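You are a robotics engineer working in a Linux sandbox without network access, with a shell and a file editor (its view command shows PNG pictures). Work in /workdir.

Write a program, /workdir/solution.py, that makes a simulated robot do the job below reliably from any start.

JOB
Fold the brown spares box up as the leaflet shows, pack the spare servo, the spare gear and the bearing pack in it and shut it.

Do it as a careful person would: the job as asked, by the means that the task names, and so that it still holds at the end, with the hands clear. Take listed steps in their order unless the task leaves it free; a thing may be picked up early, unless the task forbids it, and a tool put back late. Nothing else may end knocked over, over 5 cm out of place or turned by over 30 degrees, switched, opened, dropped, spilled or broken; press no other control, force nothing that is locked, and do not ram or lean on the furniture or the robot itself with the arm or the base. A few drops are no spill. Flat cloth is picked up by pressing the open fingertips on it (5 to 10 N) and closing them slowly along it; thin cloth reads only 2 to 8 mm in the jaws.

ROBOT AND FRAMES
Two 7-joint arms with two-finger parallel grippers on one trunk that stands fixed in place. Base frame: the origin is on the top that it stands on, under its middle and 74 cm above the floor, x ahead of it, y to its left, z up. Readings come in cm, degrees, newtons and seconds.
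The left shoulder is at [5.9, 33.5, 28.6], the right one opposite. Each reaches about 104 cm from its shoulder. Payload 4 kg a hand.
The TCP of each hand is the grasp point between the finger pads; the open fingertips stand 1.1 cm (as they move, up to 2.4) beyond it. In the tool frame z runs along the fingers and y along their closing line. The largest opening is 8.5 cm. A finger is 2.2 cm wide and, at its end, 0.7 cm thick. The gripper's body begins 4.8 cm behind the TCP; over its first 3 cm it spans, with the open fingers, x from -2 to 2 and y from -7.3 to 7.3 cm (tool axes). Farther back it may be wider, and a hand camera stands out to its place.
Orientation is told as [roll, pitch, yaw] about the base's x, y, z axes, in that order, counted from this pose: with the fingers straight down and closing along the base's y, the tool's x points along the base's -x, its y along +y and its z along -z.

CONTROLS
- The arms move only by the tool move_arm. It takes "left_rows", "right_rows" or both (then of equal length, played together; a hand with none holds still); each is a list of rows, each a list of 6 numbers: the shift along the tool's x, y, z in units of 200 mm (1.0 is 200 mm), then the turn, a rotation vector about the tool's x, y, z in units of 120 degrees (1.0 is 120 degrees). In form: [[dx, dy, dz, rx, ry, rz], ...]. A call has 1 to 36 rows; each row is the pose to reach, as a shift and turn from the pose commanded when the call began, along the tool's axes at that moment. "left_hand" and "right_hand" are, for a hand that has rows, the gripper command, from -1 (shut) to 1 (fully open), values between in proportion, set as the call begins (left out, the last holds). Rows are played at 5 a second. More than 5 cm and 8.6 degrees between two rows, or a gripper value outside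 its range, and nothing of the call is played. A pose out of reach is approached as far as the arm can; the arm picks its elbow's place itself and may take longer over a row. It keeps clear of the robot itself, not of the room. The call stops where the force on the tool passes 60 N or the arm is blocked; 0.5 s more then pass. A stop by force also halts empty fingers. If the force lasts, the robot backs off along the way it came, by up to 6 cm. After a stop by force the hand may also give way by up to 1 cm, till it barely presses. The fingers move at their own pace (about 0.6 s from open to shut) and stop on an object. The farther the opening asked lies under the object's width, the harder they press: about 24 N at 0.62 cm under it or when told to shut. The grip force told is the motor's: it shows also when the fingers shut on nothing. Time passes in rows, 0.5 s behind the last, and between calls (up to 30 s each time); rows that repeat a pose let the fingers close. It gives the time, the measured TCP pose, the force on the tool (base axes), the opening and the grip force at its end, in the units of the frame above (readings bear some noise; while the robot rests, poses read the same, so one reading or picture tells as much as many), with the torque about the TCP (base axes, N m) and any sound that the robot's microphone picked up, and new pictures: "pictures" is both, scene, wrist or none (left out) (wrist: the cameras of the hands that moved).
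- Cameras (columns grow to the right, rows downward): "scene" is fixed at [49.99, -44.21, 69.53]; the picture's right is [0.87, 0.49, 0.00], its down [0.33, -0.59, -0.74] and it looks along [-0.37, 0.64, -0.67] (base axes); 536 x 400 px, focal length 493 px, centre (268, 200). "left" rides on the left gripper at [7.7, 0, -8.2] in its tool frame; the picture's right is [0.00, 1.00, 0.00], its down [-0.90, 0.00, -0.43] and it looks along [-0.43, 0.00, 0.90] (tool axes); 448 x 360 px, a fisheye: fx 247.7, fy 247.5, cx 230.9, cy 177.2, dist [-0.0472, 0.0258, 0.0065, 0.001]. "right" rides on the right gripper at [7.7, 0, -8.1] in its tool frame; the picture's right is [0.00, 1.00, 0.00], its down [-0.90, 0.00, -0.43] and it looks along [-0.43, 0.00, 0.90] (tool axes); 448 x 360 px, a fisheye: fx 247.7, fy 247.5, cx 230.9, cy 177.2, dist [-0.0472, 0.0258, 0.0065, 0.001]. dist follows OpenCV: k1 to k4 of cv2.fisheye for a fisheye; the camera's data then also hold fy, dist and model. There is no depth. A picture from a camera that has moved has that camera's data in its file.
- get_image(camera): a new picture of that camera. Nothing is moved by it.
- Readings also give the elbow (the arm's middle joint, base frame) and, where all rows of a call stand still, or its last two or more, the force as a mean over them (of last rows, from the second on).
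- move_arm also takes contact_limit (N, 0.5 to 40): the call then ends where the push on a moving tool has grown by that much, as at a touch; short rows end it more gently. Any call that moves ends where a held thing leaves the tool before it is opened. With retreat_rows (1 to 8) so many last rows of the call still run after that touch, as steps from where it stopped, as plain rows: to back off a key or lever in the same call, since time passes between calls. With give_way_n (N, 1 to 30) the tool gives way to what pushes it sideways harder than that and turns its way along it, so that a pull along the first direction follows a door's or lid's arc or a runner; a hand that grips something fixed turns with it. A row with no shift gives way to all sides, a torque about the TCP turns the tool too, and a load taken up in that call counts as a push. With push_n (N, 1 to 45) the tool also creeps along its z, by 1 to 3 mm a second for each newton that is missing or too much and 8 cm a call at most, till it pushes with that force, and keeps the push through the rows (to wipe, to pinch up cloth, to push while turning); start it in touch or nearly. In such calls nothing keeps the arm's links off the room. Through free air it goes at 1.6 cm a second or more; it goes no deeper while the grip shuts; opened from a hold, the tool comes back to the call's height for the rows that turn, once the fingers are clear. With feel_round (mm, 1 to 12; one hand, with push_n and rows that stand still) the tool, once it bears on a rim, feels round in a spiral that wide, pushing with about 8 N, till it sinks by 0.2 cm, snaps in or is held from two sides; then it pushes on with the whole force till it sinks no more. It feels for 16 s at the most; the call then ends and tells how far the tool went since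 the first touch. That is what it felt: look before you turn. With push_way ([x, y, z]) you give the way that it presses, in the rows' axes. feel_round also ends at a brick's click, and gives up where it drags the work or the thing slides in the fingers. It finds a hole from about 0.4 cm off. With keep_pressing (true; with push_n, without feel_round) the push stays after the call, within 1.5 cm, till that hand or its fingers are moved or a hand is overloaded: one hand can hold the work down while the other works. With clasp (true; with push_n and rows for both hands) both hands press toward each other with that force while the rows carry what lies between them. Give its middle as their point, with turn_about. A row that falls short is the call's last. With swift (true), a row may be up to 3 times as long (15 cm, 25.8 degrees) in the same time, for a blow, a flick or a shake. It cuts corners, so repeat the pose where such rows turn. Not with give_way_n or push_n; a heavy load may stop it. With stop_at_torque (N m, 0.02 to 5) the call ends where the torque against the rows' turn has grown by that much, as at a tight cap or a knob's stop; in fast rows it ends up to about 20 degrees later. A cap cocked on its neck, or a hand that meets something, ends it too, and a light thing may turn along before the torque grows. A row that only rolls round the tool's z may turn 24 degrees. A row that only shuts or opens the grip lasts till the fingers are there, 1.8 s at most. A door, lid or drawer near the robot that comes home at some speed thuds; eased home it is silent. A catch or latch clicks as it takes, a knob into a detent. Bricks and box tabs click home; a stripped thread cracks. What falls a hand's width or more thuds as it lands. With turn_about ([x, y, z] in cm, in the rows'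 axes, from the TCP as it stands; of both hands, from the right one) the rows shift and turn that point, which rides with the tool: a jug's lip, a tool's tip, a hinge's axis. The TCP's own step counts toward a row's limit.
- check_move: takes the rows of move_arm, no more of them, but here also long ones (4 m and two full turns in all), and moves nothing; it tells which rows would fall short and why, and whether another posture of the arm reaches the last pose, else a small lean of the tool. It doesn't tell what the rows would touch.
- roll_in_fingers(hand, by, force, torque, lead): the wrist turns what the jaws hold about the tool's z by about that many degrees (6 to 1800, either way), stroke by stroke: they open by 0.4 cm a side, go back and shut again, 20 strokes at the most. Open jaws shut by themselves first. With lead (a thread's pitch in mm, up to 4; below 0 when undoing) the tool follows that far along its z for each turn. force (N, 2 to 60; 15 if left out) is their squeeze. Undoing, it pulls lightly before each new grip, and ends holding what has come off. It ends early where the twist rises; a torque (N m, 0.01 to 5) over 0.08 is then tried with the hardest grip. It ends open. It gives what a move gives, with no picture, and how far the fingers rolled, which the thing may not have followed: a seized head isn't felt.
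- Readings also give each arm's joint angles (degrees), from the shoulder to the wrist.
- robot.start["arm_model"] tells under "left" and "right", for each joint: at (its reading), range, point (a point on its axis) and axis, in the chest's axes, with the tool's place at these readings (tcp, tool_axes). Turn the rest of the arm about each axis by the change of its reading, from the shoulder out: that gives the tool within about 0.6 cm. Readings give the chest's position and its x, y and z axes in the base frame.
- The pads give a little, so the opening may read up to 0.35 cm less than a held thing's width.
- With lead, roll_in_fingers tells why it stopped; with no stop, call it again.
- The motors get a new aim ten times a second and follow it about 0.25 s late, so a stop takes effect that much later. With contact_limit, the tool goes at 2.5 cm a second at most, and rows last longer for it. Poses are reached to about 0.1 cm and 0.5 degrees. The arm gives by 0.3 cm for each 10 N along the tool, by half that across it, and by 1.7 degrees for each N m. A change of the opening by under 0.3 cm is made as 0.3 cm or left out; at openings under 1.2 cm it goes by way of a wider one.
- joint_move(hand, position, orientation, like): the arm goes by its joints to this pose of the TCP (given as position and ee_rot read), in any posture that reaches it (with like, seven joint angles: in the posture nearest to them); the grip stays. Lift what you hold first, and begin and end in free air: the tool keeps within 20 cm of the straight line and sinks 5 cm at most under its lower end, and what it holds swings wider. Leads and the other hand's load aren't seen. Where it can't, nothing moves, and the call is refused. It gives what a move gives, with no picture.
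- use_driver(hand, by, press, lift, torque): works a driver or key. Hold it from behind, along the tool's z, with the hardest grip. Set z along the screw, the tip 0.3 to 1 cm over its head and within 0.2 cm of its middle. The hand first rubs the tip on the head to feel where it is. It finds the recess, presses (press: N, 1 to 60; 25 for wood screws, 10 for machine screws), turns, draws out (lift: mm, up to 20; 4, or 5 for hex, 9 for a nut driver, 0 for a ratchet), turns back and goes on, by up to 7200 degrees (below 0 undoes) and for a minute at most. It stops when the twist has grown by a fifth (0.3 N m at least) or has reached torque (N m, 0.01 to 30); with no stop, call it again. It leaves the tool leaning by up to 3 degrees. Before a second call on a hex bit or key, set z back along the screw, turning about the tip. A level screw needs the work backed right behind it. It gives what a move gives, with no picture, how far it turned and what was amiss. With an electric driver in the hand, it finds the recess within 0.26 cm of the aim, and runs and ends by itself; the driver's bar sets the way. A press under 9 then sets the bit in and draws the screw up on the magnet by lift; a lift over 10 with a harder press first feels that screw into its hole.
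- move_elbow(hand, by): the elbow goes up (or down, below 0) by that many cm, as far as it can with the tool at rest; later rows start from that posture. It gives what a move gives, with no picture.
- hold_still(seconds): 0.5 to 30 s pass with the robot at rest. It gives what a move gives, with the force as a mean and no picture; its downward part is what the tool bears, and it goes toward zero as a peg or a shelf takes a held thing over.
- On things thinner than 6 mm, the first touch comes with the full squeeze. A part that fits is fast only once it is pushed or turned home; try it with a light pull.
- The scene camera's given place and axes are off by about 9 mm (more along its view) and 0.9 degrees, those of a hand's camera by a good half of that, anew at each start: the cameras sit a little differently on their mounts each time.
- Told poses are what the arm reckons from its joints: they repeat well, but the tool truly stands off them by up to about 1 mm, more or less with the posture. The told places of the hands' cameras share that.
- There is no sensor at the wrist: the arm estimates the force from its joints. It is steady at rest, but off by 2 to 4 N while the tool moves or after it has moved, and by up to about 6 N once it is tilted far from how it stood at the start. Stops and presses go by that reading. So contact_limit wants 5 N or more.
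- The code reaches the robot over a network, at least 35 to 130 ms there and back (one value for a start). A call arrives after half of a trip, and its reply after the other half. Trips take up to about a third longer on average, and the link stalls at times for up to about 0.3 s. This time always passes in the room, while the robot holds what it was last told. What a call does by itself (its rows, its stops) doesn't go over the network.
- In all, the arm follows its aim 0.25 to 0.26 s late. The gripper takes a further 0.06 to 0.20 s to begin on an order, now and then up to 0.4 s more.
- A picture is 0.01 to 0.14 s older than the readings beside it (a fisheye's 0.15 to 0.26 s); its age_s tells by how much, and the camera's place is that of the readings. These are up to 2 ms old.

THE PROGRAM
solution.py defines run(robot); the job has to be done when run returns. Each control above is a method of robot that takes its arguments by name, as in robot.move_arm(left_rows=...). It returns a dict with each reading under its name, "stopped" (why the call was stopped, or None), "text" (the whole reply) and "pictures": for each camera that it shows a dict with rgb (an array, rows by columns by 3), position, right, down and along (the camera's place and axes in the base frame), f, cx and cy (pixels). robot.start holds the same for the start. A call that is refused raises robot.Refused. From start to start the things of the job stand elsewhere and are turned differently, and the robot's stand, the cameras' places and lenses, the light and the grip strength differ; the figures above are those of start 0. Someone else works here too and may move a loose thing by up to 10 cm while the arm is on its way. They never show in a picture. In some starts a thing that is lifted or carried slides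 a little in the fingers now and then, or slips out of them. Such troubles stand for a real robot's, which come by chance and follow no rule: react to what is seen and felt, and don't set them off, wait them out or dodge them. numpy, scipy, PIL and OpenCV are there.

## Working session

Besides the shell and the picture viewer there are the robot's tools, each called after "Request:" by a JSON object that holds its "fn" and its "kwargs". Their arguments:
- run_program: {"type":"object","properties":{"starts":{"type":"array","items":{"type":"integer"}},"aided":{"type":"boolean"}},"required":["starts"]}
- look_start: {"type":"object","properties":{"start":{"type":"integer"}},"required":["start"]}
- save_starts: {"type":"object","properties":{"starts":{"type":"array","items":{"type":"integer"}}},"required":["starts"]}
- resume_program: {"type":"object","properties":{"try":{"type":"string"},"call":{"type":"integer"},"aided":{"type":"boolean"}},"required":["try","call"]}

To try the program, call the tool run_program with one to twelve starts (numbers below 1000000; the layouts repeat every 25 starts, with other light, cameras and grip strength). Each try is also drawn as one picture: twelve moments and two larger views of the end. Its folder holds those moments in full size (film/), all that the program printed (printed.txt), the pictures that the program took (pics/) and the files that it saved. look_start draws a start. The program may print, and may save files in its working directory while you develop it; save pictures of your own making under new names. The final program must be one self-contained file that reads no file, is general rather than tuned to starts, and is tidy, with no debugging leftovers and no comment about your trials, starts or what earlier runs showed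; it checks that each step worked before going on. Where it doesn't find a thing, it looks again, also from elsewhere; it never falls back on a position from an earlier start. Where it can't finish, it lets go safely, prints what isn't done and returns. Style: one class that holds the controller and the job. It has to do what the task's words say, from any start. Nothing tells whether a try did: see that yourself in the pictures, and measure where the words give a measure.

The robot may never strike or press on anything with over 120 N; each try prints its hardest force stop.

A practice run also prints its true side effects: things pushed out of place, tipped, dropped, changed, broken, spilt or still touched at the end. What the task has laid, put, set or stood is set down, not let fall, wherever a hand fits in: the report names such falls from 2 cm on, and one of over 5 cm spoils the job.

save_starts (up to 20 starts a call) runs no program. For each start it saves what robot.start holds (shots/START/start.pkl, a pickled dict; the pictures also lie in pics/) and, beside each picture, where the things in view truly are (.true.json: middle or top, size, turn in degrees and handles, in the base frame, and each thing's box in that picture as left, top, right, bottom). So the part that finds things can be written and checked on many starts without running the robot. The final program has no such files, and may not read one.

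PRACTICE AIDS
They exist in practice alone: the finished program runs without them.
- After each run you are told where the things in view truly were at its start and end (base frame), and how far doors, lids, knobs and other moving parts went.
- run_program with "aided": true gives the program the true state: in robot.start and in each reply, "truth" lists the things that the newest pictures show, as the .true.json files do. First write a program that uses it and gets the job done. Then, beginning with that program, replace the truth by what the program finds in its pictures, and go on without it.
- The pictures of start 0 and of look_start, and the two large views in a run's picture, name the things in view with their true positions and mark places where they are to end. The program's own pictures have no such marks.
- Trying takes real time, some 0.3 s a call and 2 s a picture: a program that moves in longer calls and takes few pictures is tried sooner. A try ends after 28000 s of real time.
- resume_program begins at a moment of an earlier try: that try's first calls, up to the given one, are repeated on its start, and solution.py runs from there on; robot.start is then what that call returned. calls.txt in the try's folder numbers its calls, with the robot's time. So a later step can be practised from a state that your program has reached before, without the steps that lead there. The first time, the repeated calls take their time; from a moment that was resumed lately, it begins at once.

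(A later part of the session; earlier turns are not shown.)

```bash
cd /workdir && cat src/a_geom.py src/b_moves.py
```

```text
"""Fold the spares box, pack the servo, the gear and the bearing pack in it, and shut it.

Lengths are in cm, angles in degrees, forces in newtons.  The box frame has its origin under the
middle of the box's floor, x toward the right side wall, y toward the lid and z up.
"""
from types import SimpleNamespace

import cv2
import numpy as np
from scipy.ndimage import map_coordinates
from scipy.optimize import least_squares
from scipy.spatial.distance import cdist
from scipy.spatial.transform import Rotation

HANDS = ("left", "right")
CAMERAS = (*HANDS, "scene")
OTHER = {"left": "right", "right": "left"}
X, Y, Z = np.eye(3)

# ------------------------------------------------------------------------------------ the robot
TOOL_DOWN = np.diag([-1.0, 1.0, -1.0])
SHOULDER = {"left": np.array([6.0, 33.0, 28.58]), "right": np.array([6.0, -33.0, 28.58])}
UPPER_ARM, FOREARM, WRIST = 42.08, 31.43, 30.95
# The arm is planned with its elbow upright, which leaves six joints.
JOINT_LOW = np.array([-150.0, -40.0, 8.0, -130.0, 10.0, -165.0])
JOINT_HIGH = np.array([150.0, 120.0, 143.0, 130.0, 114.0, 165.0])
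JOINT_LEVER = np.array([0.8, 0.9, 0.7, 0.4, 0.5, 0.25])    # about how far a degree of each moves the hand
JOINT_SIGN = {"left": np.array([-1, 1, 1, 1, 1, 1]), "right": np.array([1, 1, 1, -1, 1, -1])}
TIP = 2.38                                  # shut fingertips, beyond the TCP
LENS = np.array([7.7, 0.0, -8.15])          # the hand camera in the tool frame
LENS_AXES = np.array([[0.0, 1.0, 0.0], [-0.902, 0.0, -0.431], [-0.431, 0.0, 0.902]])
# The fixed parts of the robot, as capsules: one end, the other end, radius.
POSTS = [((6, 33, 0), (6, 33, 29), 5.2), ((6, -33, 0), (6, -33, 29), 5.2), ((0, 0, 0), (0, 0, 3), 5.3),
         ((-7, 0, 9.5), (5.5, 0, 9.5), 3.0), ((0, 0, 10), (-13, 0, 80), 2.0)]
FINGER_BALLS = 4                            # how many of an arm's balls are its fingers
HAND_MARGIN = (5.0, 2.5)                    # what the two arms should keep apart, and must

# How far a camera may sit off its told place and axes.
MOUNT_ERROR = {"scene": [0.7, 0.7, 1.2, 0.7, 0.7, 0.7], "left": [0.35] * 6, "right": [0.35] * 6}
EASEL_SLOPE = 0.57                          # how far the leaflet leans back for each cm of height
TABLE_COLOUR = np.array([83.0, 128.0, 117.0])
# The level of the table top, in cells of 1 cm.
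GROUND = np.stack(np.meshgrid(np.arange(-70.0, 110.0), np.arange(-110.0, 110.0), [0.0], indexing="ij"), -1)[:, :, 0]

# ------------------------------------------------------------------------------------ the items
# patch: length, width and heights of the coloured part; grips: azimuth of the jaws -> width between
# them; slot: its place on the box's floor.
ITEMS = {"spare servo": SimpleNamespace(patch=(3.6, 2.2, [2.0]), grips={90: 3.7}, slot=(-4.7, -1.5)),
         "spare gear": SimpleNamespace(patch=(5.0, 5.0, [0.0, 1.2]), grips=dict.fromkeys(range(0, 180, 30), 5.0),
                                       slot=(0.0, 3.2)),
         "bearing pack": SimpleNamespace(patch=(5.6, 4.0, [0.0, 2.1]), grips={90: 4.0, 0: 5.6}, slot=(4.7, -1.5))}
SERVO_OUTLINE = [(2.0, -1.85), (2.7, 0.8), (2.7, 1.05), (2.0, 1.85)]      # its right half, with the mounting tab
ITEM_RADIUS, ITEM_HEIGHT = 3.4, 2.0
JAW_ROOM = 2.5                              # how much wider than an item the jaws come down on it

# -------------------------------------------------------------------------------------- the box
CARD = 0.3
BRACE = np.array([0.0, 0.31, -0.951])       # the way to press on the front wall's top


def _mirrored(outline):
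    return outline + [(-x, y) for x, y in outline[::-1]]


def _panels():
    """The flat blank: name -> (parent, a point of the crease, outward direction, outline)."""
    panels = {
        "floor": (None, None, None, _mirrored([(9.65, -7.65), (9.65, 7.65)])),
        "front wall": ("floor", (0, -7.65), -Y, _mirrored([(9.8, -12.46), (9.8, -7.65)])),
        "wall top": ("front wall", (0, -12.46), -Y, _mirrored([(9.8, -13.09), (9.8, -12.46)])),
        "inner wall": ("wall top", (0, -13.09), -Y, _mirrored([(9.1, -17.7), (9.45, -13.09)])),
        "back wall": ("floor", (0, 7.65), Y, _mirrored([(9.8, 7.65), (9.8, 12.47)])),
        "lid": ("back wall", (0, 12.47), Y, _mirrored([(9.35, 12.47), (9.35, 26.79)])),
        "lid flap": ("lid", (0, 26.79), Y, _mirrored([(8.8, 26.79), (7.65, 30.7)])),
    }
    for side, s in (("right", 1), ("left", -1)):
        for name, parent, crease, outward, outline in (
                ("side", "floor", (9.65, 0), s * X, [(9.65, -7.33), (14.45, -7.33), (14.45, 7.33), (9.65, 7.33)]),
                ("front ear", side + " side", (12, -7.33), -Y,
                 [(10, -13.3), (13.3, -13.3), (14.3, -11.4), (14.3, -7.33), (10, -7.33)]),
                ("back ear", side + " side", (12, 7.33), Y,
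                 [(10, 7.33), (14.3, 7.33), (14.3, 10.8), (13.4, 12.85), (10, 12.85)]),
                ("lid wing", "lid", (9.2, 20), s * X,
                 [(9.2, 13.0), (10.8, 13.4), (12.1, 14.4), (12.95, 15.7), (13.25, 17.3), (13.25, 24.5), (9.2, 26.0)])):
            panels[f"{side} {name}"] = (parent, (s * crease[0], crease[1]), outward,
                                        [(s * x, y) for x, y in outline[::s]])
    return panels


PANELS = _panels()

# The steps of the folding, each named after its crease; those of one stage go in any order.
STAGES = [["right side", "left side"], ["right front ear", "left front ear", "right back ear", "left back ear"],
          ["inner wall"], ["front wall"], ["wall top"], ["right lid wing", "left lid wing", "lid flap"],
          ["back wall"], ["lid"]]
# The angles to which the card springs back after each step.
OUTCOME = {**{name: {name: 85.0} for name in STAGES[0]}, **{name: {name: 93.0} for name in STAGES[1]},
           "inner wall": {"inner wall": 68.0}, "front wall": {"front wall": 50.0, "inner wall": 35.0},
           "wall top": dict.fromkeys(["front wall", "wall top", "inner wall", *STAGES[0], *STAGES[1][:2]], 90.0),
           "right lid wing": {"right lid wing": 93.0}, "left lid wing": {"left lid wing": 93.0},
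           "lid flap": {"lid flap": 46.0}, "back wall": {"back wall": 39.0, "lid": 10.0},
           "lid": dict.fromkeys(["back wall", "lid", "lid flap", *STAGES[1][2:]], 90.0)}
# Those of an inner wall that has been rolled over, but whose tabs have not caught.
UNLATCHED = {"front wall": 52.0, "wall top": 39.0, "inner wall": 72.0}
# A step has worked if these creases stay at these angles or more.
ENOUGH = {**{name: {name: 74.0} for name in STAGES[0]}, **{name: {name: 82.0} for name in STAGES[1]},
          "inner wall": {"inner wall": 52.0}, "front wall": {"front wall": 35.0, "inner wall": 10.0},
          "wall top": {"front wall": 78.0, "right side": 70.0, "left side": 70.0},
          "right lid wing": {"right lid wing": 80.0}, "left lid wing": {"left lid wing": 80.0},
          "lid flap": {"lid flap": 28.0}, "back wall": {"back wall": 25.0, "lid": -10.0}, "lid": {"back wall": 80.0, "lid": 82.0}}
FAIR_COST = 8.0                             # a step that costs less is worth doing without moving the box
EDGE_GAP = 1.3                              # how far from a panel's edge the fingers come down
# Panels that are lifted by their edge: where on the crease, their width, and how far they are overbent.
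CREASES = {"right side": ((9.65, 0.0), 4.8, 141.0), "left side": ((-9.65, 0.0), 4.8, 141.0),
           "inner wall": ((0.0, -13.09), 4.61, 130.0), "lid flap": ((0.0, 26.79), 3.91, 100.0),
           "right lid wing": ((9.2, 21.0), 4.05, 159.0), "left lid wing": ((-9.2, 21.0), 4.05, 159.0)}


# ------------------------------------------------------------------------------------- geometry
def unit(v):
    v = np.asarray(v, float)
    return v / np.maximum(np.linalg.norm(v, axis=-1, keepdims=True), 1e-12)


def wrap(angle):
    return (angle + 180.0) % 360.0 - 180.0


def heading(azimuth):
    a = np.radians(azimuth)
    return np.stack([np.cos(a), np.sin(a), np.zeros_like(a)], -1)


def azimuth_of(v):
    return np.degrees(np.arctan2(v[..., 1], v[..., 0]))


def dot(a, b):
    return np.einsum("...i,...i", a, b)


def spin(axis, angle):
    """Rotation matrices about unit axes; both arguments broadcast."""
    vector = np.asarray(axis, float) * np.radians(np.asarray(angle, float))[..., None]
    return Rotation.from_rotvec(vector.reshape(-1, 3)).as_matrix().reshape(vector.shape[:-1] + (3, 3))


def tool_turn(camera, tilt=0.0, lean=0.0):
    """Fingers down, the camera toward one azimuth, the wrist leaning by tilt toward another."""
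    return spin(heading(np.asarray(lean) + 90.0), tilt) @ spin(Z, np.asarray(camera) + 180.0) @ TOOL_DOWN


def to_world(pose, points):
    """A thing's own points in the base frame; its pose is (x, y, yaw).  Both arguments broadcast."""
    (x0, y0, yaw), (x, y, z) = (np.moveaxis(np.asarray(v, float), -1, 0) for v in (pose, points))
    cos, sin = np.cos(np.radians(yaw)), np.sin(np.radians(yaw))
    return np.stack(np.broadcast_arrays(x0 + cos * x - sin * y, y0 + sin * x + cos * y, z), -1)


def to_local(pose, points):
    return (np.asarray(points, float) - [pose[0], pose[1], 0.0]) @ spin(Z, pose[2])


def fold(angles):
    """Each panel's (rotation, shift) from the flat blank into the box frame."""
    placed = {}
    for name, (parent, crease, outward, _) in PANELS.items():
        if parent is None:
            placed[name] = (np.eye(3), np.zeros(3))
            continue
        rot, shift = placed[parent]
        a = np.radians(angles.get(name, 0.0))
        turn = (np.eye(3) + np.sin(a) * (np.outer(Z, outward) - np.outer(outward, Z))
                + (np.cos(a) - 1) * (np.outer(Z, Z) + np.outer(outward, outward)))
        pivot = np.array([*crease, CARD / 2])
        placed[name] = (rot @ turn, rot @ (pivot - turn @ pivot) + shift)
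    return placed


def on_panel(angles, name, x, y, z=CARD / 2):
    """Where a point of the flat blank lies in the box frame."""
    rot, shift = fold(angles)[name]
    return rot @ [x, y, z] + shift


def card_distance(points, angles):
    """Distance from box-frame points to the nearest panel that stands off the table."""
    best = np.full(points.shape[:-1], 99.0)
    for name, (rot, shift) in fold(angles).items():
        outline = np.array(PANELS[name][3])
        if (outline @ rot[2, :2] + shift[2]).max() > 1.0:
            low, high = np.append(outline.min(0), 0.0), np.append(outline.max(0), CARD)
            flat = (points - shift) @ rot
            best = np.minimum(best, np.linalg.norm(flat - np.clip(flat, low, high), axis=-1))
    return best


def segment_distance(points, a, b):
    a, b = np.asarray(a, float), np.asarray(b, float)
    t = np.clip((points - a) @ (b - a) / ((b - a) @ (b - a)), 0.0, 1.0)
    return np.linalg.norm(points - a - t[..., None] * (b - a), axis=-1)


def arm_joints(hand, position, turn):
    """Inverse kinematics; broadcasts over poses."""
    d = position - WRIST * turn[..., 2] - SHOULDER[hand]
    span = np.sqrt(dot(d, d))
    lift = np.arccos(np.clip((UPPER_ARM ** 2 + span ** 2 - FOREARM ** 2) / (2 * UPPER_ARM * span), -1, 1))
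    bend = np.arccos(np.clip((span ** 2 - UPPER_ARM ** 2 - FOREARM ** 2) / (2 * UPPER_ARM * FOREARM), -1, 1))
    swing, pitch = np.arctan2(d[..., 1], d[..., 0]), np.arccos(d[..., 2] / span) - lift
    out = heading(np.degrees(swing))
    side = out[..., [1, 0, 2]] * [-1, 1, 0]
    sin, cos = np.sin(pitch + bend)[..., None], np.cos(pitch + bend)[..., None]
    forearm, under = sin * out + cos * Z, cos * out - sin * Z
    x, y, z = np.moveaxis(turn, -1, 0)
    return np.degrees(np.stack([swing, pitch, bend, np.arctan2(dot(side, z), dot(under, z)),
                                np.arccos(np.clip(dot(forearm, z), -1, 1)),
                                np.arctan2(-dot(forearm, y), dot(forearm, x))], -1))


def elbow_place(hand, joints):
    pitch = np.radians(joints[..., 1:2])
    return SHOULDER[hand] + UPPER_ARM * (heading(joints[..., 0]) * np.sin(pitch) + Z * np.cos(pitch))


def arm_pose(hand, joints):
    """Forward kinematics; broadcasts over joint sets."""
    forearm = spin(Z, joints[..., 0]) @ spin(Y, joints[..., 1] + joints[..., 2])
    turn = forearm @ spin(Z, joints[..., 3]) @ spin(Y, joints[..., 4]) @ spin(Z, joints[..., 5] + 180.0)
    return elbow_place(hand, joints) + FOREARM * forearm[..., 2] + WRIST * turn[..., 2], turn


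def joint_room(joints):
    return np.minimum(joints - JOINT_LOW, JOINT_HIGH - joints).min(-1)


def tip_length(opening):
    return float(np.interp(opening, [0, 2.1, 4.2, 6.4, 8.5], [TIP, 2.40, 2.21, 1.79, 1.07]))


def hand_balls(position, turn, opening=0.0):
    """The hand as balls, fingers first: centres and radii."""
    half, tip, part = opening / 2, tip_length(opening), opening / 8.5
    pairs = [(half + 0.3, tip - 1.1, 1.1), (half + 0.3, tip - 2.9, 1.15), (half + 1.4, tip - 4.9, 1.5),
             (3.2 + 3.2 * part, -4.0 - 1.6 * part, 1.5), (5.0 + 1.4 * part, -5.9 - 2.2 * part, 1.6),
             (1.0 + 1.6 * part, -5.2, 1.9), (2.0, -7.6, 2.7)]
    balls = [(0, s * y, z, r) for y, z, r in pairs for s in (1, -1)]
    balls += [(-4, 0, -10, 2.6), (8.3, 0, -9.8, 2.2), (5.3, 0, -11.5, 1.3),
              (6.3, 2.8, -15.2, 2.3), (6.3, -2.8, -15.2, 2.3), (6.3, 0, -15.2, 2.3),
              (0, 0, -12, 4.1), (0, 0, -15.5, 4.1), (0, 0, -19, 4.1), (0, 0, -23, 4.3), (0, 0, -27, 4.7),
              (0, 0, -WRIST, 5.5)]
    balls = np.array(balls, float)
    return position[..., None, :] + balls[:, :3] @ np.swapaxes(turn, -1, -2), balls[:, 3]


def arm_balls(hand, position, turn, opening=0.0, elbow=None):
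    """The hand, the forearm and the upper arm as balls."""
    centres, radii = hand_balls(position, turn, opening)
    if elbow is None:
        elbow = elbow_place(hand, arm_joints(hand, position, turn))
    wrist, elbow = centres[..., -1:, :], elbow[..., None, :]
    fore = wrist + np.linspace(0.2, 1, 5)[:, None] * (elbow - wrist)
    upper = elbow + np.linspace(0.16, 0.64, 4)[:, None] * (SHOULDER[hand] - elbow)
    return np.concatenate([centres, fore, upper], -2), np.concatenate([radii, [4.8] * 4, [6.0], [5.2] * 4])


def post_balls():
    balls = [(np.array(a) + t * (np.array(b) - a), radius) for a, b, radius in POSTS
             for t in np.linspace(0, 1, int(np.linalg.norm(np.array(b) - a) / radius) + 2)]
    return np.array([centre for centre, _ in balls]), np.array([radius for _, radius in balls])


def ball_gap(a, b):
    """The least gap between two sets of balls; leading axes broadcast."""
    square = dot(a[0], a[0])[..., :, None] + dot(b[0], b[0])[..., None, :] - 2 * a[0] @ np.swapaxes(b[0], -1, -2)
    return (np.sqrt(np.abs(square)) - a[1][:, None] - b[1]).min((-1, -2))


def arms_gap(a, b):
    """The gap between the two arms' balls; the controller keeps the thick links farther off than the hands."""
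    return ball_gap(*((centres, radii + 1.0 * (radii > 4.5)) for centres, radii in (a, b)))


def leaflet_distance(pose, points):
    """Distance to the leaflet, an easel that faces along its -y."""
< truncated lines 286-336 >
...ombination as tool orientations, with its tilt."""
    combos = np.array([(camera, tilt, lean) for camera in cameras for tilt in tilts
                       for lean in (leans if tilt else leans[:1])], float)
    return tool_turn(*combos.T), combos[:, 1]


def on_tips(turns, tips, length=TIP):
    """The TCP's places for each orientation, such that the lowest corner of the fingertips is level with tips."""
    sag = 1.1 * np.abs(turns[:, 2, 0]) + 0.6 * np.abs(turns[:, 2, 1])
    return tips + (sag[:, None] * Z - length * turns[..., 2])[:, None]


def finger_reach(turns, normal):
    """How far the shut fingertips stand out from their axis along a direction."""
    x, y = np.abs(turns[..., 0] @ normal), np.abs(turns[..., 1] @ normal)
    return np.maximum(1.1 * x + 0.6 * y, 0.6 * x + 1.1 * y)


def hold_stroke(states, spots):
    """Press the shut fingers on one of some spots of a flat panel."""
    turns, tilts = leanings(range(0, 360, 60), [0, 20, 35], range(0, 360, 45))
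    heights = CARD + np.array([6.0, 3.0] + [0.0] * len(states))
    places = np.concatenate([on_tips(turns, [x, y, 0.0] + heights[:, None] * Z) for x, y in spots])
    return make_stroke(np.tile(turns, (len(spots), 1, 1)), places, [states[0]] * 2 + states,
                       np.tile(0.04 * np.abs(tilts - 15), len(spots)), samples=[0, -1], touching=0,
                       margin=(2.0, 0.6), presses=True)


def crease_stroke(angles, name):
    """Lift a flat panel by its edge with the shut fingers and swing it over.

    The fingers are aimed inside the edge's arc, so that they bear on the edge and friction lifts it.
    """
    hinge, length, top = CREASES[name]
    outward = PANELS[name][2]
    azimuth = azimuth_of(outward)
    turns, tilts = leanings([azimuth, azimuth + 180], [0, 12, 24, 33], [azimuth + 90, azimuth - 90])
    swing = np.array([0, 0, 0, *np.arange(0.0, 15.0, 2.5), *np.arange(15.0, top, 5.0), top])
    radius = length - np.interp(swing, [0, 30, 75], [0.6, 0.75, 1.0])
    skin = np.interp(swing, [45, 90], [0.0, CARD / 2])
    sin, cos = np.sin(np.radians(swing)), np.cos(np.radians(swing))
    out = np.concatenate([[length + EDGE_GAP] * 2, radius * cos + skin * sin]) + 1.1
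    up = np.concatenate([[6.0, 0.0], radius * sin + skin * (1 - cos)])
    tips = np.array([*hinge, 0.0]) + out[:, None] * outward + up[:, None] * Z
    return make_stroke(turns, on_tips(turns, tips), [{**angles, name: a} for a in [0, 0, *swing]], 0.15 * tilts)


def ear_stroke(angles, name):
    """Sweep an ear inward with the shut fingers, low down and near its end.

    The wrist leans only away from the crease: else the fingers would bear on the ear's top edge,
    and the side wall would fold in its stead.
    """
    side, end = (1 if name.startswith("right") else -1), PANELS[name][2]
    turns, tilts = leanings(range(0, 360, 45), [0, 15, 28], [azimuth_of(end)])
    hinge = np.array([9.75 * side, 7.33 * end[1], 1.0])
    swing = np.array([-40, -40, -25, *np.arange(-10.0, 155.0, 10.0), 158])
    places = []
    for a in np.radians(swing):
        along, normal = end * np.cos(a) - side * X * np.sin(a), end * np.sin(a) + side * X * np.cos(a)
        offset = finger_reach(turns, normal) + CARD / 2
        places.append(hinge + 4.2 * along + offset[:, None] * normal)
    places = on_tips(turns, np.stack(places, 1))
    places[:, 0] -= 5.5 * turns[..., 2]
    return make_stroke(turns, places, [{**angles, name: max(a, 0)} for a in swing], 0.15 * tilts)


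def front_wall_stroke(angles):
    """Pinch the creased inner wall, keep it upright, and swing the front wall up by it."""
    turns, tilts = leanings([0, 180], [0, 12, 24], [0, 180])
    swing = np.array([0, *np.arange(0.0, 91.0, 6.0)])
    tips = [0.0, -7.65, 1.7] + 5.44 * spin(-X, swing) @ -Y
    tips[0] += 5.5 * Z
    states = [angles] * 2 + [{**angles, "front wall": a, "inner wall": 90 - a} for a in swing[2:]]
    return make_stroke(turns, on_tips(turns, tips), states, 0.1 * tilts, openings=[7.0] * 2 + [0.0] * (len(swing) - 2))


def roll_path(angles):
    """Push the front wall up and roll the inner wall over the ears: the fingertips' places, and the creases.

    The first six places bring the front wall up: by the inner wall where that stands upright, and by
    friction on the ridge where it has been rolled over before.
    """
    states = [{**angles, "front wall": a} for a in np.linspace(min(angles["front wall"], 80.0), 90.0, 4)]
    if angles.get("wall top", 0.0) + angles["inner wall"] < 75:
        tips = [on_panel(state, "inner wall", 0.0, -16.2, 0.0) - 1.1 * Y for state in states]
        lead = np.array([[0.0, -2.0, 4.5], [0.0, -2.0, 0.6]])
        roll = [(-5.0, 6.8, 3, 65), (-3.0, 5.4, 6, 85), (-2.8, 4.3, 8, 95), (-3.0, 3.3, 15, 105), (-3.6, 2.6, 25, 112)]
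    else:
        tips = [on_panel(state, "wall top", 0.0, -13.09, 0.0) - [0.0, 0.4, 0.3] for state in states]
        lead = np.array([[0.0, -2.0, 5.0], [0.0, -1.2, 0.2]])
        roll = [(-5.3, 5.0, 40, 85), (-4.6, 4.2, 40, 92), (-4.2, 3.3, 40, 100)]
    tips, states = [*(tips[0] + lead), *tips], [angles, angles, *states]
    for y, z, top, inner in roll + [(-4.5, 2.2, 40, 116), (-5.2, 2.1, 50, 118), (-5.9, 2.1, 56, 120)]:
        if z < tips[5][2]:
            tips.append(np.array([0.0, y, z]))
            states.append({**states[5], "wall top": top, "inner wall": inner})
    return np.array(tips), states


def roll_stroke(angles):
    tips, states = roll_path(angles)
    turns, tilts = leanings([90, -90], [0, 12, 24], [0, 180])
    return make_stroke(turns, on_tips(turns, tips), states, 0.12 * tilts, samples=[0, 0, 1, 5, 7, 9, 11, 13],
                       presses=True)


def raise_stroke(angles):
    """Push on the lid's creased flap with the shut fingers: friction swings the back wall up."""
    swing = np.array([0, 0, 0, *np.arange(4.0, 101.0, 4.0)])
    lid = np.interp(swing, [0, 12, 40], [0.0, 6.0, 11.0])
    flap = np.interp(swing, [0, 8, 40], [88.0, 85.0, 68.0])
    states = [{**angles, "back wall": s - a, "lid": a, "lid flap": b} for s, a, b in zip(swing, lid, flap)]
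    tips = np.array([on_panel(state, "lid flap", 0.0, 29.0, 0.0) for state in states]) + 1.1 * Y
    tips[:2] += [[0.0, 4.0, 5.0], [0.0, 4.0, 0.0]]
    states[:2] = [angles, angles]
    turns, tilts = leanings([90, -90], [0, 12, 24], [0, 180])
    return make_stroke(turns, on_tips(turns, tips), states, 0.1 * tilts)


def shut_strokes(angles):
    """Shut the lid with two hands, point for point in step; `phases` names each point's part.

    The rear hand pushes the lid over while the front hand braces the front wall.  The front hand then
    takes the lid by its flap, the rear hand goes behind the back wall as a stop, and the front hand
    tucks the flap in and presses the lid home.
    """
    def state(lid, flap):
        return {**angles, "back wall": 90.0, "lid": lid, "lid flap": flap}

    def behind(creases):
        if creases["back wall"] + creases["lid"] < 90:
            return on_panel(creases, "lid", 0.0, 26.94, 0.0) - 2.9 * Z
        return on_panel(creases, "lid", 0.0, 24.0, 0.0)

    def on_flap(lid, flap):
        return on_panel(state(lid, flap), "lid flap", 0.0, 28.9, 0.0)

    def add(phase, creases, rear=None, front=None, tilt=None):
        """Add a point, at which all that is left out stays as it was."""
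        point = [phase, creases, rear, front, tilt]
        line.append([line[-1][n] if part is None else part for n, part in enumerate(point)])

    line, brace = [], np.array([0.0, -7.9, 5.1])
    start = behind({**angles, "back wall": angles["back wall"] - 15})
    add("hover", angles, start + 6 * Z, brace - 6 * BRACE, 28.0)
    add("brace", angles, front=brace)
    add("push", angles, rear=start)
    for swing in np.linspace(angles["back wall"] + angles["lid"], 151.0, 24):
        pushed = {**angles, "back wall": min(swing - 10.0, 90.0), "lid": max(swing - 90.0, 10.0)}
        add("push", pushed, rear=behind(pushed))
    held, slid = state(57.0, angles["lid flap"]), behind(pushed) + [0, 2.6, -1.5]
    add("push", held, rear=slid)
    for point in (brace + [0, -1, 1.5], brace + [0, -3.5, 3.5]):
        add("unbrace", held, front=point)
    for point in (brace + [0, -4, 8.5], on_flap(60, 44) + [0, -2, 2.5]):
        add("reach", held, front=point, tilt=20.0)
    for lid, flap in ((60, 44), (62, 55), (64, 64)):
        add("take", state(lid, flap), front=on_flap(lid, flap))
    for point in (slid + [0, 2, 3], [0, 10, 12], [0, 9, 3.8], [0, 7.75, 3.8]):
        add("stop", state(64, 64), rear=point)
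    for lid, flap, tilt in ((64, 70, 20), (65, 80, 20), (66, 90, 20), (68, 100, 20), (69, 108, 20), (72, 110, 20),
                            (75, 110, 18), (77, 106, 13), (78.5, 103, 8), (79.7, 100, 6)):
        add("tuck", state(lid, flap), front=on_flap(lid, flap), tilt=tilt)
    tucked, last = state(79.0, 95.0), line[-1][3]
    add("leave", tucked, front=last + [0, -1.2, 0.1])
    for point in (last + [0, -3, 1.2], [0, -9, 11], [0, -3, 11], [0, -3, 8.5]):
        add("over", tucked, front=point, tilt=20.0)
    add("press", state(90.0, 90.0), front=[0, -3, 5.3])
    phases, states, rear, front, front_tilts = zip(*line)
    phases = np.array(phases)
    samples = [0, 1, 2, 12, 20, *np.flatnonzero(phases[1:] != phases[:-1])[2:], -1]

    turns, tilts = leanings([90, -90], [0, 15, 27], [0, 180, 90])
    edge = 1.1 * np.sign(turns[..., 1:2, 0]) * turns[..., 0]
    rear = make_stroke(turns, np.array(rear) + (edge - TIP * turns[..., 2])[:, None], states, 0.08 * tilts,
                       samples=samples, touching=FINGER_BALLS + 8)
    turns, tilts = leanings([90, -90], [0, 15, 27], [0, 180])
    turns = spin(X, front_tilts) @ turns[:, None]
    braced = np.isin(phases, ["hover", "brace", "push", "unbrace"])
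    edge = np.where(braced[:, None], 0.0, 1.1) * np.sign(turns[..., 1:2, 0]) * turns[..., 0]
    front = make_stroke(turns, np.array(front) - edge - TIP * turns[..., 2], states, 0.08 * tilts,
                        samples=samples, presses=True)
    rear.phases = phases
    return rear, front


def step_strokes(name):
    """The strokes of the working and of the holding hand for a step, clear of all that is folded by then."""
    angles = {}
    for stage in STAGES[:1 + next(n for n, stage in enumerate(STAGES) if name in stage)]:
        for other in stage:
            angles.update(OUTCOME[other] if other != name else {})
    if name == "lid":
        return shut_strokes(angles)
    if name in CREASES:
        work = crease_stroke(angles, name)
        middle = np.array([0.0, 21.0 if "lid" in name else 0.0])
        spots = middle - np.array([[0, 0], [4.5, 0], [3, 3], [3, -3]]) @ [PANELS[name][2][:2], PANELS[name][2][1::-1]]
    elif "ear" in name:
        work, spots = ear_stroke(angles, name), [(x, y) for x in (-4, 4) for y in (-3, 3, 10)]
    elif name == "back wall":
        work, spots = raise_stroke(angles), [(0, 0), (0, -2), (-3, 0), (3, 0)]
    elif name == "front wall":
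        work, spots = front_wall_stroke(angles), [(0, 0), (0, 4), (-4, 3), (4, 3)]
    else:
        work, spots = roll_stroke(angles), [(0, 2.5), (0, 4.5), (-3, 4), (3, 4)]
    return work, hold_stroke([work.states[j] for j in work.samples[1:]], spots)


def make_step(name):
    """A step's two strokes, with what each pair of their variants costs for the hands being close."""
    work, hold = step_strokes(name)
    beside = np.array(hold.samples)[np.minimum(np.arange(len(work.samples)), len(hold.samples) - 1)]
    holding = hand_balls(hold.places[:, beside], hold.turns[:, beside])
    gaps = [ball_gap(hand_balls(places[work.samples], turns[work.samples], work.openings.max()), holding).min(-1)
            for places, turns in zip(work.places, work.turns)]
    crowding = shortfall(np.array(gaps), *HAND_MARGIN)
    support = [[x, y, 0.0] for x in (-6.0, 6.0) for y in {"inner wall": [-15.0], "back wall": [22.0]}.get(name, [25.0] * ("lid " in name))]
    return SimpleNamespace(work=work, hold=hold, beside=beside, crowding=crowding, support=support,
                           least=(work.cost[:, None] + hold.cost + crowding).min())


def remaining(stages, done):
    return [rest for rest in ([name for name in stage if name not in done] for stage in stages) if rest]


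def raised_sides(angles):
    return [s for s, name in ((1, "right side"), (-1, "left side")) if angles.get(name, 0.0) > 70]


def nudge_stroke(length):
    """Come down beside an item and push it along its x by a length."""
    turns, tilts = leanings(range(0, 360, 45), [0, 20, 35], range(0, 360, 45))
    tips = np.array([[-ITEM_RADIUS - 1.3, 0.0, 6.0], [-ITEM_RADIUS - 1.3, 0.0, 0.4], [-3.0, 0.0, 0.4], [length - 3.0, 0.0, 0.4]])
    return make_stroke(turns, on_tips(turns, tips), [{}] * 4, 0.003 * tilts ** 2, samples=[0, 1, 2, 3])


def tow_stroke(angles):
    """Take hold of the box to slide it: pinch a side wall that is up, or else press on the flat floor."""
    sides = raised_sides(angles)
    if not sides:
        turns, tilts = leanings(range(0, 360, 45), [0, 20, 35], range(0, 360, 45))
        tips = np.array([[0.0, 6.0, 5.0 + CARD], [0.0, 6.0, CARD]])
        return make_stroke(turns, on_tips(turns, tips), [{}] * 2, 0.003 * tilts ** 2, samples=[0, 1])
    turns, tilts = leanings([90, -90], [0, 20, 35], [90, -90])
    spots = [np.array([[9.7 * s, y, 8.0], [9.7 * s, y, 2.6]]) for s in sides for y in (-3, 0, 3)]
    return make_stroke(np.tile(turns, (len(spots), 1, 1)), np.concatenate([on_tips(turns, tips) for tips in spots]),
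                       [angles] * 2, np.tile(0.05 * tilts, len(spots)), openings=3.5, samples=[0, 1])


def grasp_stroke(name):
    """Come down on an item with the jaws about level, in the item's own frame; `widths` are the jaws' on it."""
    turns, places, cost, widths = [], [], [], []
    for azimuth, width in ITEMS[name].grips.items():
        cameras = [azimuth + 90, azimuth - 90]
        level, tilts = leanings(cameras, [0, 15, 28, 40], cameras)
        for slant in (0.0,) if name == "spare gear" else (0.0, -12.0, 12.0):
            height = 0.35 + width / 2 * np.sin(np.radians(abs(slant)))
            turns.append(spin(heading(cameras[0]), slant) @ level)
            places.append(on_tips(turns[-1], np.array([[7.5], [height]]) * Z, tip_length(width)))
            cost.append(0.003 * tilts ** 2 + 0.03 * slant ** 2 + 0.5 * width - 1.5)
            widths += [width] * len(level)
    stroke = make_stroke(np.concatenate(turns), np.concatenate(places), [{}] * 2, np.concatenate(cost),
                         openings=max(widths) + JAW_ROOM, samples=[0, 1])
    stroke.widths = np.array(widths)
    return stroke


def view_stroke(height):
    """Hold the hand camera over a spot."""
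    turns, tilts = leanings(range(0, 360, 30), [0, 25], range(0, 360, 60))
    places = height * Z - 0.65 * LENS[0] * turns[..., 0] * [1, 1, 0] - 0.7 * height * turns[..., 2] * [1, 1, 0]
    return make_stroke(turns, places[:, None], [{}], 0.06 * tilts, samples=[0])
```

```bash
cd /workdir && sed -n 283,308p src/a_geom.py; sed -n 1,32p src/b_moves.py; cat src/c_ctrl.py
```

```text
def leaflet_distance(pose, points):
    """Distance to the leaflet, an easel that faces along its -y."""
    x, y, z = np.moveaxis(to_local(pose, points), -1, 0)
    before = (EASEL_SLOPE * z - y - 9.65) / np.hypot(1.0, EASEL_SLOPE)
    outside = np.stack([np.abs(x) - 21.0, np.maximum(np.maximum(y - 9.65, z - 26.5), before)], -1)
    return np.linalg.norm(np.maximum(outside, 0.0), axis=-1) + np.minimum(outside.max(-1), 0.0)


def room_distances(leaflet, walls):
    """How far each cell over GROUND is from the leaflet, the walls and the robot's posts.

    The lowest level leaves the posts out, since flat card can lie under them.
    """
    levels = []
    for z in range(80):
        points = GROUND + z * Z
        gaps = [leaflet_distance(leaflet, points), *((points - point) @ inward for point, inward in walls)]
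        gaps += [segment_distance(points, a, b) - radius for a, b, radius in POSTS if z]
        levels.append(np.min(gaps, 0).astype(np.float32))
    return np.stack(levels, -1)


def shortfall(value, wanted, least):
    """A cost that grows as a margin falls under what is wanted, and is infinite under the least."""
    return np.where(value < least, np.inf, 6.0 * np.clip((wanted - value) / (wanted - least), 0.0, 1.0) ** 2)


# ------------------------------------------------------------------------- strokes of one hand
def make_stroke(turns, places, states, cost, openings=0.0, samples=None, touching=FINGER_BALLS + 2,
                margin=(0.8, -0.3), presses=False):
    """One movement in a thing's own frame, in those variants that keep the hand off the card.

    places[i, j] and turns[i, j] are the tool's pose for variant i at point j, and states[j] the
    creases there.  The hand's first `touching` balls are meant to meet the card; `margin` is what
    the others should keep, and must keep.  Planning looks at the points listed in `samples`, and
    wants a stiff posture for a hand that `presses` hard.
    """
    openings = np.broadcast_to(openings, len(states))
    turns = np.broadcast_to(turns if turns.ndim == 4 else turns[:, None], places.shape + (3,))
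    gaps = []
    for j, state in enumerate(states):
        centres, radii = hand_balls(places[:, j], turns[:, j], openings[j])
        gaps.append((card_distance(centres[:, touching:], state) - radii[touching:]).min(-1))
    cost = cost + shortfall(np.min(gaps, 0), *margin)
    keep = np.isfinite(cost)
    if samples is None:
        samples = [0, 0, *np.linspace(1, len(states) - 1, 5).astype(int)]
    return SimpleNamespace(turns=turns[keep], places=places[keep], cost=cost[keep], states=states,
                           openings=openings, samples=samples, presses=presses)


def leanings(cameras, tilts, leans):
    """Every combination as tool orientations, with its tilt."""
    combos = np.array([(camera, tilt, lean) for camera in cameras for tilt in tilts
                       for lean in (leans if tilt else leans[:1])], float)
    return tool_turn(*combos.T), combos[:, 1]



class Unfinished(Exception):
    """A step that could not be done."""


class BoxPacker:
    """The controller of both arms, what is known of the table, and the job."""

    def __init__(self, robot):
        self.robot = robot
        self.reading = robot.start
        self.position, self.turn = {}, {}       # the poses last commanded
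        for hand in HANDS:
            self.resync(hand)
        self.clicked = False                    # whether a click has been heard
        self.loads = dict.fromkeys(HANDS)       # the item that each hand carries
        self.gains, self.mounts = {}, {camera: np.zeros(6) for camera in CAMERAS}
        self.table = self.room = None           # the top's corners; the distances to what is fixed
        self.pose = np.zeros(3)                 # the box's x, y and yaw
        self.angles = {}                        # its creases
        self.items, self.packed = {}, []        # name -> x, y, yaw; the names of those in the box
        self.steps = {name: make_step(name) for stage in STAGES for name in stage}
        self.grasps = {name: grasp_stroke(name) for name in ITEMS}
        self.done = []                          # the steps that are done
        self.plan = []                          # the steps to come, each with the box's pose for it
        self.random = np.random.default_rng(0)

    # ---------------------------------------------------------------------------- moving a hand
    def measured(self, hand):
        turn = Rotation.from_euler("xyz", self.reading[hand + "_ee_rot"], degrees=True).as_matrix()
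        return np.array(self.reading[hand + "_position"], float), turn @ TOOL_DOWN

    def resync(self, hand):
        self.position[hand], self.turn[hand] = self.measured(hand)

    def opening(self, hand):
        return float(self.reading[hand + "_opening"])

    def force(self, hand):
        return np.array(self.reading[hand + "_wrist_force"], float)

    def wait(self, seconds):
        self.reading = self.robot.hold_still(seconds=seconds)

    def play(self, hand, poses, opening=None, **options):
        """Run the hand through poses.  Returns why it stopped early, or None."""
        poses = list(poses)
        poses[:1] = self.line((self.position[hand], self.turn[hand]), poses[0], 4.8)
        if opening is not None:
            options[hand + "_hand"] = float(np.clip(opening / 4.25 - 1.0, -1.0, 1.0))
        while poses:
            batch, start, turn = poses[:36], self.position[hand], self.turn[hand]
            rows = [[*(turn.T @ (p - start) / 20.0), *(Rotation.from_matrix(turn.T @ r).as_rotvec(degrees=True) / 120.0)]
                    for p, r in batch]
            self.reading = self.robot.move_arm(**{hand + "_rows": np.array(rows).tolist()}, **options)
            stopped = self.reading["stopped"]
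            self.clicked |= "click" in self.reading["text"]
            short = "out of reach" in self.reading["text"] and len(self.line(self.measured(hand), batch[-1], 0.5)) > 1
            if stopped or short:
                self.resync(hand)
                return stopped or "out of reach"
            self.position[hand], self.turn[hand] = batch[-1]
            poses = poses[36:]
        return None

    def line(self, start, end, step=4.0):
        """Poses along a straight line between two poses, without the first."""
        twist = Rotation.from_matrix(start[1].T @ end[1]).as_rotvec()
        count = int(max(1, np.ceil(np.linalg.norm(end[0] - start[0]) / step),
                        np.ceil(np.degrees(np.linalg.norm(twist)) / 7.5)))
        return [(start[0] + (end[0] - start[0]) * t, start[1] @ Rotation.from_rotvec(twist * t).as_matrix())
                for t in np.arange(1, count + 1) / count]

    def follow(self, hand, places, turns=None, step=4.0, **options):
        """Move through places in straight lines."""
        poses = [(self.position[hand], self.turn[hand])]
        turns = np.broadcast_to(self.turn[hand] if turns is None else turns, (len(places), 3, 3))
        for place, turn in zip(places, turns):
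            poses += self.line(poses[-1], (np.asarray(place, float), turn), step)
        return self.play(hand, poses[1:], **options)

    def shift(self, hand, by, **options):
        return self.follow(hand, [self.position[hand] + by], **options)

    def grip(self, hand, opening):
        self.play(hand, [(self.position[hand], self.turn[hand])] * 4, opening=opening)

    def touch(self, hand, by, limit=5.0, step=0.15):
        """Move until something is felt.  Returns whether it was."""
        return bool(self.shift(hand, np.asarray(by, float), step=step, contact_limit=limit))

    def push(self, hand, force, way, shifts, **options):
        """Push one way with a force while going through shifts, one for each row.  Returns why it stopped, or None."""
        poses = [(self.position[hand] + shift, self.turn[hand]) for shift in shifts]
        stopped = self.play(hand, poses, push_n=force, push_way=(self.turn[hand].T @ way).tolist(), **options)
        self.resync(hand)
        return stopped

    def take_hold(self, hand, place, way, force):
        """Come down on the card and keep pressing while the other hand works.

        Returns how far the box has slid with the arm's give, or None if the hand has no hold.
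        """
        if self.follow(hand, [place - 0.8 * way]) or not self.touch(hand, 1.8 * way):
            return None
        touched = self.position[hand]
        for share in (1.0, 0.6):
            if not self.push(hand, share * force, way, np.zeros((8, 3)), keep_pressing=True):
                return (self.position[hand] - touched) * [1, 1, 0]
        return None

    def let_go(self, hand, way=Z, rise=6.0):
        """End a press and draw back."""
        for _ in range(3):
            if not self.shift(hand, 2.0 * way, step=0.5):
                break
        self.resync(hand)
        self.shift(hand, rise * way)

    # ------------------------------------------------------------------------------- clearances
    def room_distance(self, points):
        cells = np.clip((points - GROUND[0, 0] + 0.5).astype(int), 0, np.array(self.room.shape) - 1)
        return self.room[cells[..., 0], cells[..., 1], cells[..., 2]]

    def room_gap(self, balls):
        """How far an arm's balls keep from what is fixed; the fingers may touch the table."""
        centres, radii = balls
        gap = self.room_distance(centres)
        gap[..., FINGER_BALLS:] = np.minimum(gap, centres[..., 2] + 1.0)[..., FINGER_BALLS:]
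        return (gap - radii).min(-1)

    def loose_gap(self, balls, besides=None):
        """How far balls keep from the box and the items."""
        centres, radii = balls
        gap = card_distance(to_local(self.pose, centres), self.angles)
        for x, y, _ in (pose for name, pose in self.items.items() if name != besides):
            beside = np.maximum(np.linalg.norm(centres[..., :2] - [x, y], axis=-1) - 0.9 * ITEM_RADIUS, 0.0)
            gap = np.minimum(gap, np.hypot(beside, np.maximum(centres[..., 2] - 2.4, 0.0)))
        return (gap - radii).min(-1)

    def standing_balls(self, hand):
        return arm_balls(hand, *self.measured(hand), self.opening(hand), np.array(self.reading[hand + "_elbow"]))

    def arm_gap(self, hand, position, turn, opening):
        """How far an arm would keep from the other one as that stands."""
        return arms_gap(arm_balls(hand, position, turn, opening), self.standing_balls(OTHER[hand]))

    def free_gap(self, hand, position, turn, opening):
        """How far an arm in free air, with the item that it holds, keeps from everything."""
        centres, radii = arm_balls(hand, position, turn, opening)
        load = self.loads[hand]
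        if load:
            rim = heading(np.arange(0.0, 360.0, 45.0)) * (ITEM_RADIUS - 1.0) + 1.2 * Z
            centres = np.concatenate([centres, position[..., None, :] + rim @ np.swapaxes(turn, -1, -2)], -2)
            radii = np.append(radii, [1.4] * len(rim))
        balls = (centres, radii)
        return np.min([self.room_gap(balls), self.loose_gap(balls, load), (centres[..., 2] - radii).min(-1) - 0.5,
                       arms_gap(balls, self.standing_balls(OTHER[hand]))], 0)

    def route(self, hand, start, goal, opening):
        """Joint sets from start to goal that keep clear of everything, or None."""
        def clear_part(a, b):
            """The joint sets on the way from a to b, up to the first that comes too close."""
            joints = np.linspace(a, b, int(np.abs(b - a) @ JOINT_LEVER / 1.5) + 2)
            places, turns = arm_pose(hand, joints)
            near = np.linalg.norm(places[:, None] - ends, axis=-1) + np.abs(joints[:, None] - [start, goal]).max(-1) / 8
            wanted = np.minimum(3.0, (end_gaps - 0.4 + 0.15 * near).min(-1))
            wrist = dot(places - WRIST * turns[..., 2] - SHOULDER[hand], heading(joints[:, 0]))
            clear = (self.free_gap(hand, places, turns, opening) >= wanted) & (wrist > np.minimum(near.min(-1), 12.0))
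            return joints[:len(joints) if clear.all() else np.argmin(clear)]

        def joined(a, b):
            part = clear_part(a, b)
            return len(part) and np.allclose(part[-1], b)

        def nearest(tree, joints):
            return tree[np.argmin(np.abs([way[-1] for way in tree] - joints) @ JOINT_LEVER)]

        ends, end_turns = arm_pose(hand, np.array([start, goal]))
        end_gaps = self.free_gap(hand, ends, end_turns, opening)
        trees, stops = ([[start]], [[goal]]), [start, goal]
        for attempt in range(2500):
            if attempt == 0 and joined(start, goal):
                break
            side = attempt % 2
            if attempt < 8 or self.random.random() < 0.4:
                offset = self.random.normal(0, min(attempt // 8, 8), 3) + (5.0 + 6.0 * (attempt // 2 % 4)) * Z
                target = arm_joints(hand, ends[side] + offset, end_turns[side])
            else:
                low, high = np.sort([start, goal], 0) + np.outer([-1, 1], [30, 60, 60, 30, 40, 30])
                target = self.random.uniform(low, high)
            way = nearest(trees[side], target)
            part = clear_part(way[-1], np.clip(target, JOINT_LOW + 3, JOINT_HIGH - 3))
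            if len(part) > 2:
                trees[side].append([*way, part[-2]])
                halves = [nearest(tree, part[-2]) for tree in trees]
                if joined(halves[0][-1], halves[1][-1]):
                    stops = halves[0] + halves[1][::-1]
                    break
        else:
            return None
        joints = [start]
        while len(stops) > 1:
            stops = stops[next((n for n in range(len(stops) - 1, 1, -1) if joined(stops[0], stops[n])), 1):]
            joints += list(np.linspace(joints[-1], stops[0], int(np.abs(stops[0] - joints[-1]) @ JOINT_LEVER / 1.5) + 2)[1:])
        return np.array(joints)

    def raise_elbow(self, hand):
        """Bring an elbow that has drifted aside back upright, where all planning has it."""
        upright = elbow_place(hand, arm_joints(hand, *self.measured(hand)))
        if np.linalg.norm(upright - self.reading[hand + "_elbow"]) > 3.0:
            self.reading = self.robot.move_elbow(hand=hand, by=15.0)

    def posture(self, hand, position, turn):
        """The seven joint angles that planning expects at a pose."""
        return np.insert(arm_joints(hand, position, turn) * JOINT_SIGN[hand], 2, 0.0)

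    def is_wound(self, hand):
        """Whether an arm has got into quite another posture than planning expects."""
        return np.abs(self.posture(hand, *self.measured(hand)) - self.reading[hand + "_joint angles"]).max() > 110.0

    def perch(self, hand):
        """A place high over the table, as seen from the shoulder in line with the hand."""
        offset = (self.position[hand] - SHOULDER[hand]) * [1, 1, 0]
        return SHOULDER[hand] * [1, 1, 0] + np.clip(np.linalg.norm(offset), 32.0, 40.0) * unit(offset) + 44.0 * Z

    def settle_posture(self, hand, twist=0.0):
        """Go by the joints to the perch, into the posture that planning expects."""
        position = self.perch(hand)
        turn = tool_turn(azimuth_of(position - SHOULDER[hand]) + twist)
        orientation = Rotation.from_matrix(turn @ TOOL_DOWN.T).as_euler("xyz", degrees=True)
        try:
            self.reading = self.robot.joint_move(hand=hand, position=position.tolist(), orientation=orientation.tolist(),
                                                 like=self.posture(hand, position, turn).tolist())
        except self.robot.Refused:
            return
        self.resync(hand)

    def travel(self, hand, position, turn, opening=None):
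        """Go through free air to a pose."""
        width = self.opening(hand) if opening is None else max(opening, self.opening(hand))
        goal = arm_joints(hand, position, turn)
        for _ in range(3):
            if self.is_wound(hand):
                self.shift(hand, max(25.0 - self.position[hand][2], 0.0) * Z)
                self.settle_posture(hand)
            joints = self.route(hand, arm_joints(hand, self.position[hand], self.turn[hand]), goal, width)
            if joints is None:
                raise Unfinished(f"the {hand} arm finds no clear way")
            poses = [(self.position[hand], self.turn[hand])]
            dense = list(zip(*arm_pose(hand, joints))) + [(position, turn)]
            for here, ahead in zip(dense, dense[1:] + [None]):
                if ahead is None or len(self.line(poses[-1], ahead, 4.5)) > 1:
                    poses += self.line(poses[-1], here, 4.5)
            stopped = self.play(hand, poses[1:], opening=opening)
            if stopped and stopped != "out of reach" and "other arm" not in stopped:
                break
            for arm in (hand, OTHER[hand]):
                self.raise_elbow(arm)
            if not stopped:
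                self.resync(hand)
                self.follow(hand, [position], turn)
                return
        raise Unfinished(f"the {hand} arm was stopped on its way ({stopped})")

    def stand_off(self, hand, wanted=None):
        """Take an arm up, away from the box and from the balls that the other arm wants to fill."""
        side = np.sign(SHOULDER[hand][1])
        azimuths, reaches = (grid.ravel() for grid in np.meshgrid(side * np.arange(-40.0, 121.0, 20.0), [32.0, 42.0]))
        places = SHOULDER[hand] * [1, 1, 0] + reaches[:, None] * heading(azimuths) + 30 * Z
        turns = tool_turn(azimuths)
        away = np.linalg.norm(places[:, :2] - self.pose[:2], axis=-1)
        cost = 5.0 * shortfall(self.free_gap(hand, places, turns, 8.5), 4.0, 1.0)
        cost += 0.08 * np.abs(azimuths) - np.minimum(away, 50.0)
        if wanted is not None:
            gaps = arms_gap(arm_balls(hand, places[:, None], turns[:, None], 8.5), wanted)
            cost += 5.0 * np.maximum(8.0 - gaps.min(-1), 0.0)
        self.travel(hand, places[np.argmin(cost)], turns[np.argmin(cost)])

    def park(self, hand, wanted=None):
        """Get an arm out of the way; where the other one hems it in, that goes first."""
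        try:
            self.stand_off(hand, wanted)
        except Unfinished:
            self.stand_off(OTHER[hand])
            self.stand_off(hand, wanted)

    def make_room(self, hand, places, turns, gap=5.0):
        """Park the other arm if it stands within a gap of these poses."""
        wanted = arm_balls(hand, places, turns, 8.5)
        if arms_gap(wanted, self.standing_balls(OTHER[hand])).min() < gap:
            self.park(OTHER[hand], wanted)

    def go(self, hand, position, turn, opening=None):
        """Travel to a pose, and get the other arm out of the way if need be."""
        self.make_room(hand, position[None], turn[None], 2.5)
        try:
            self.travel(hand, position, turn, opening)
        except Unfinished:
            self.make_room(hand, position[None], turn[None], np.inf)
            self.travel(hand, position, turn, opening)
```

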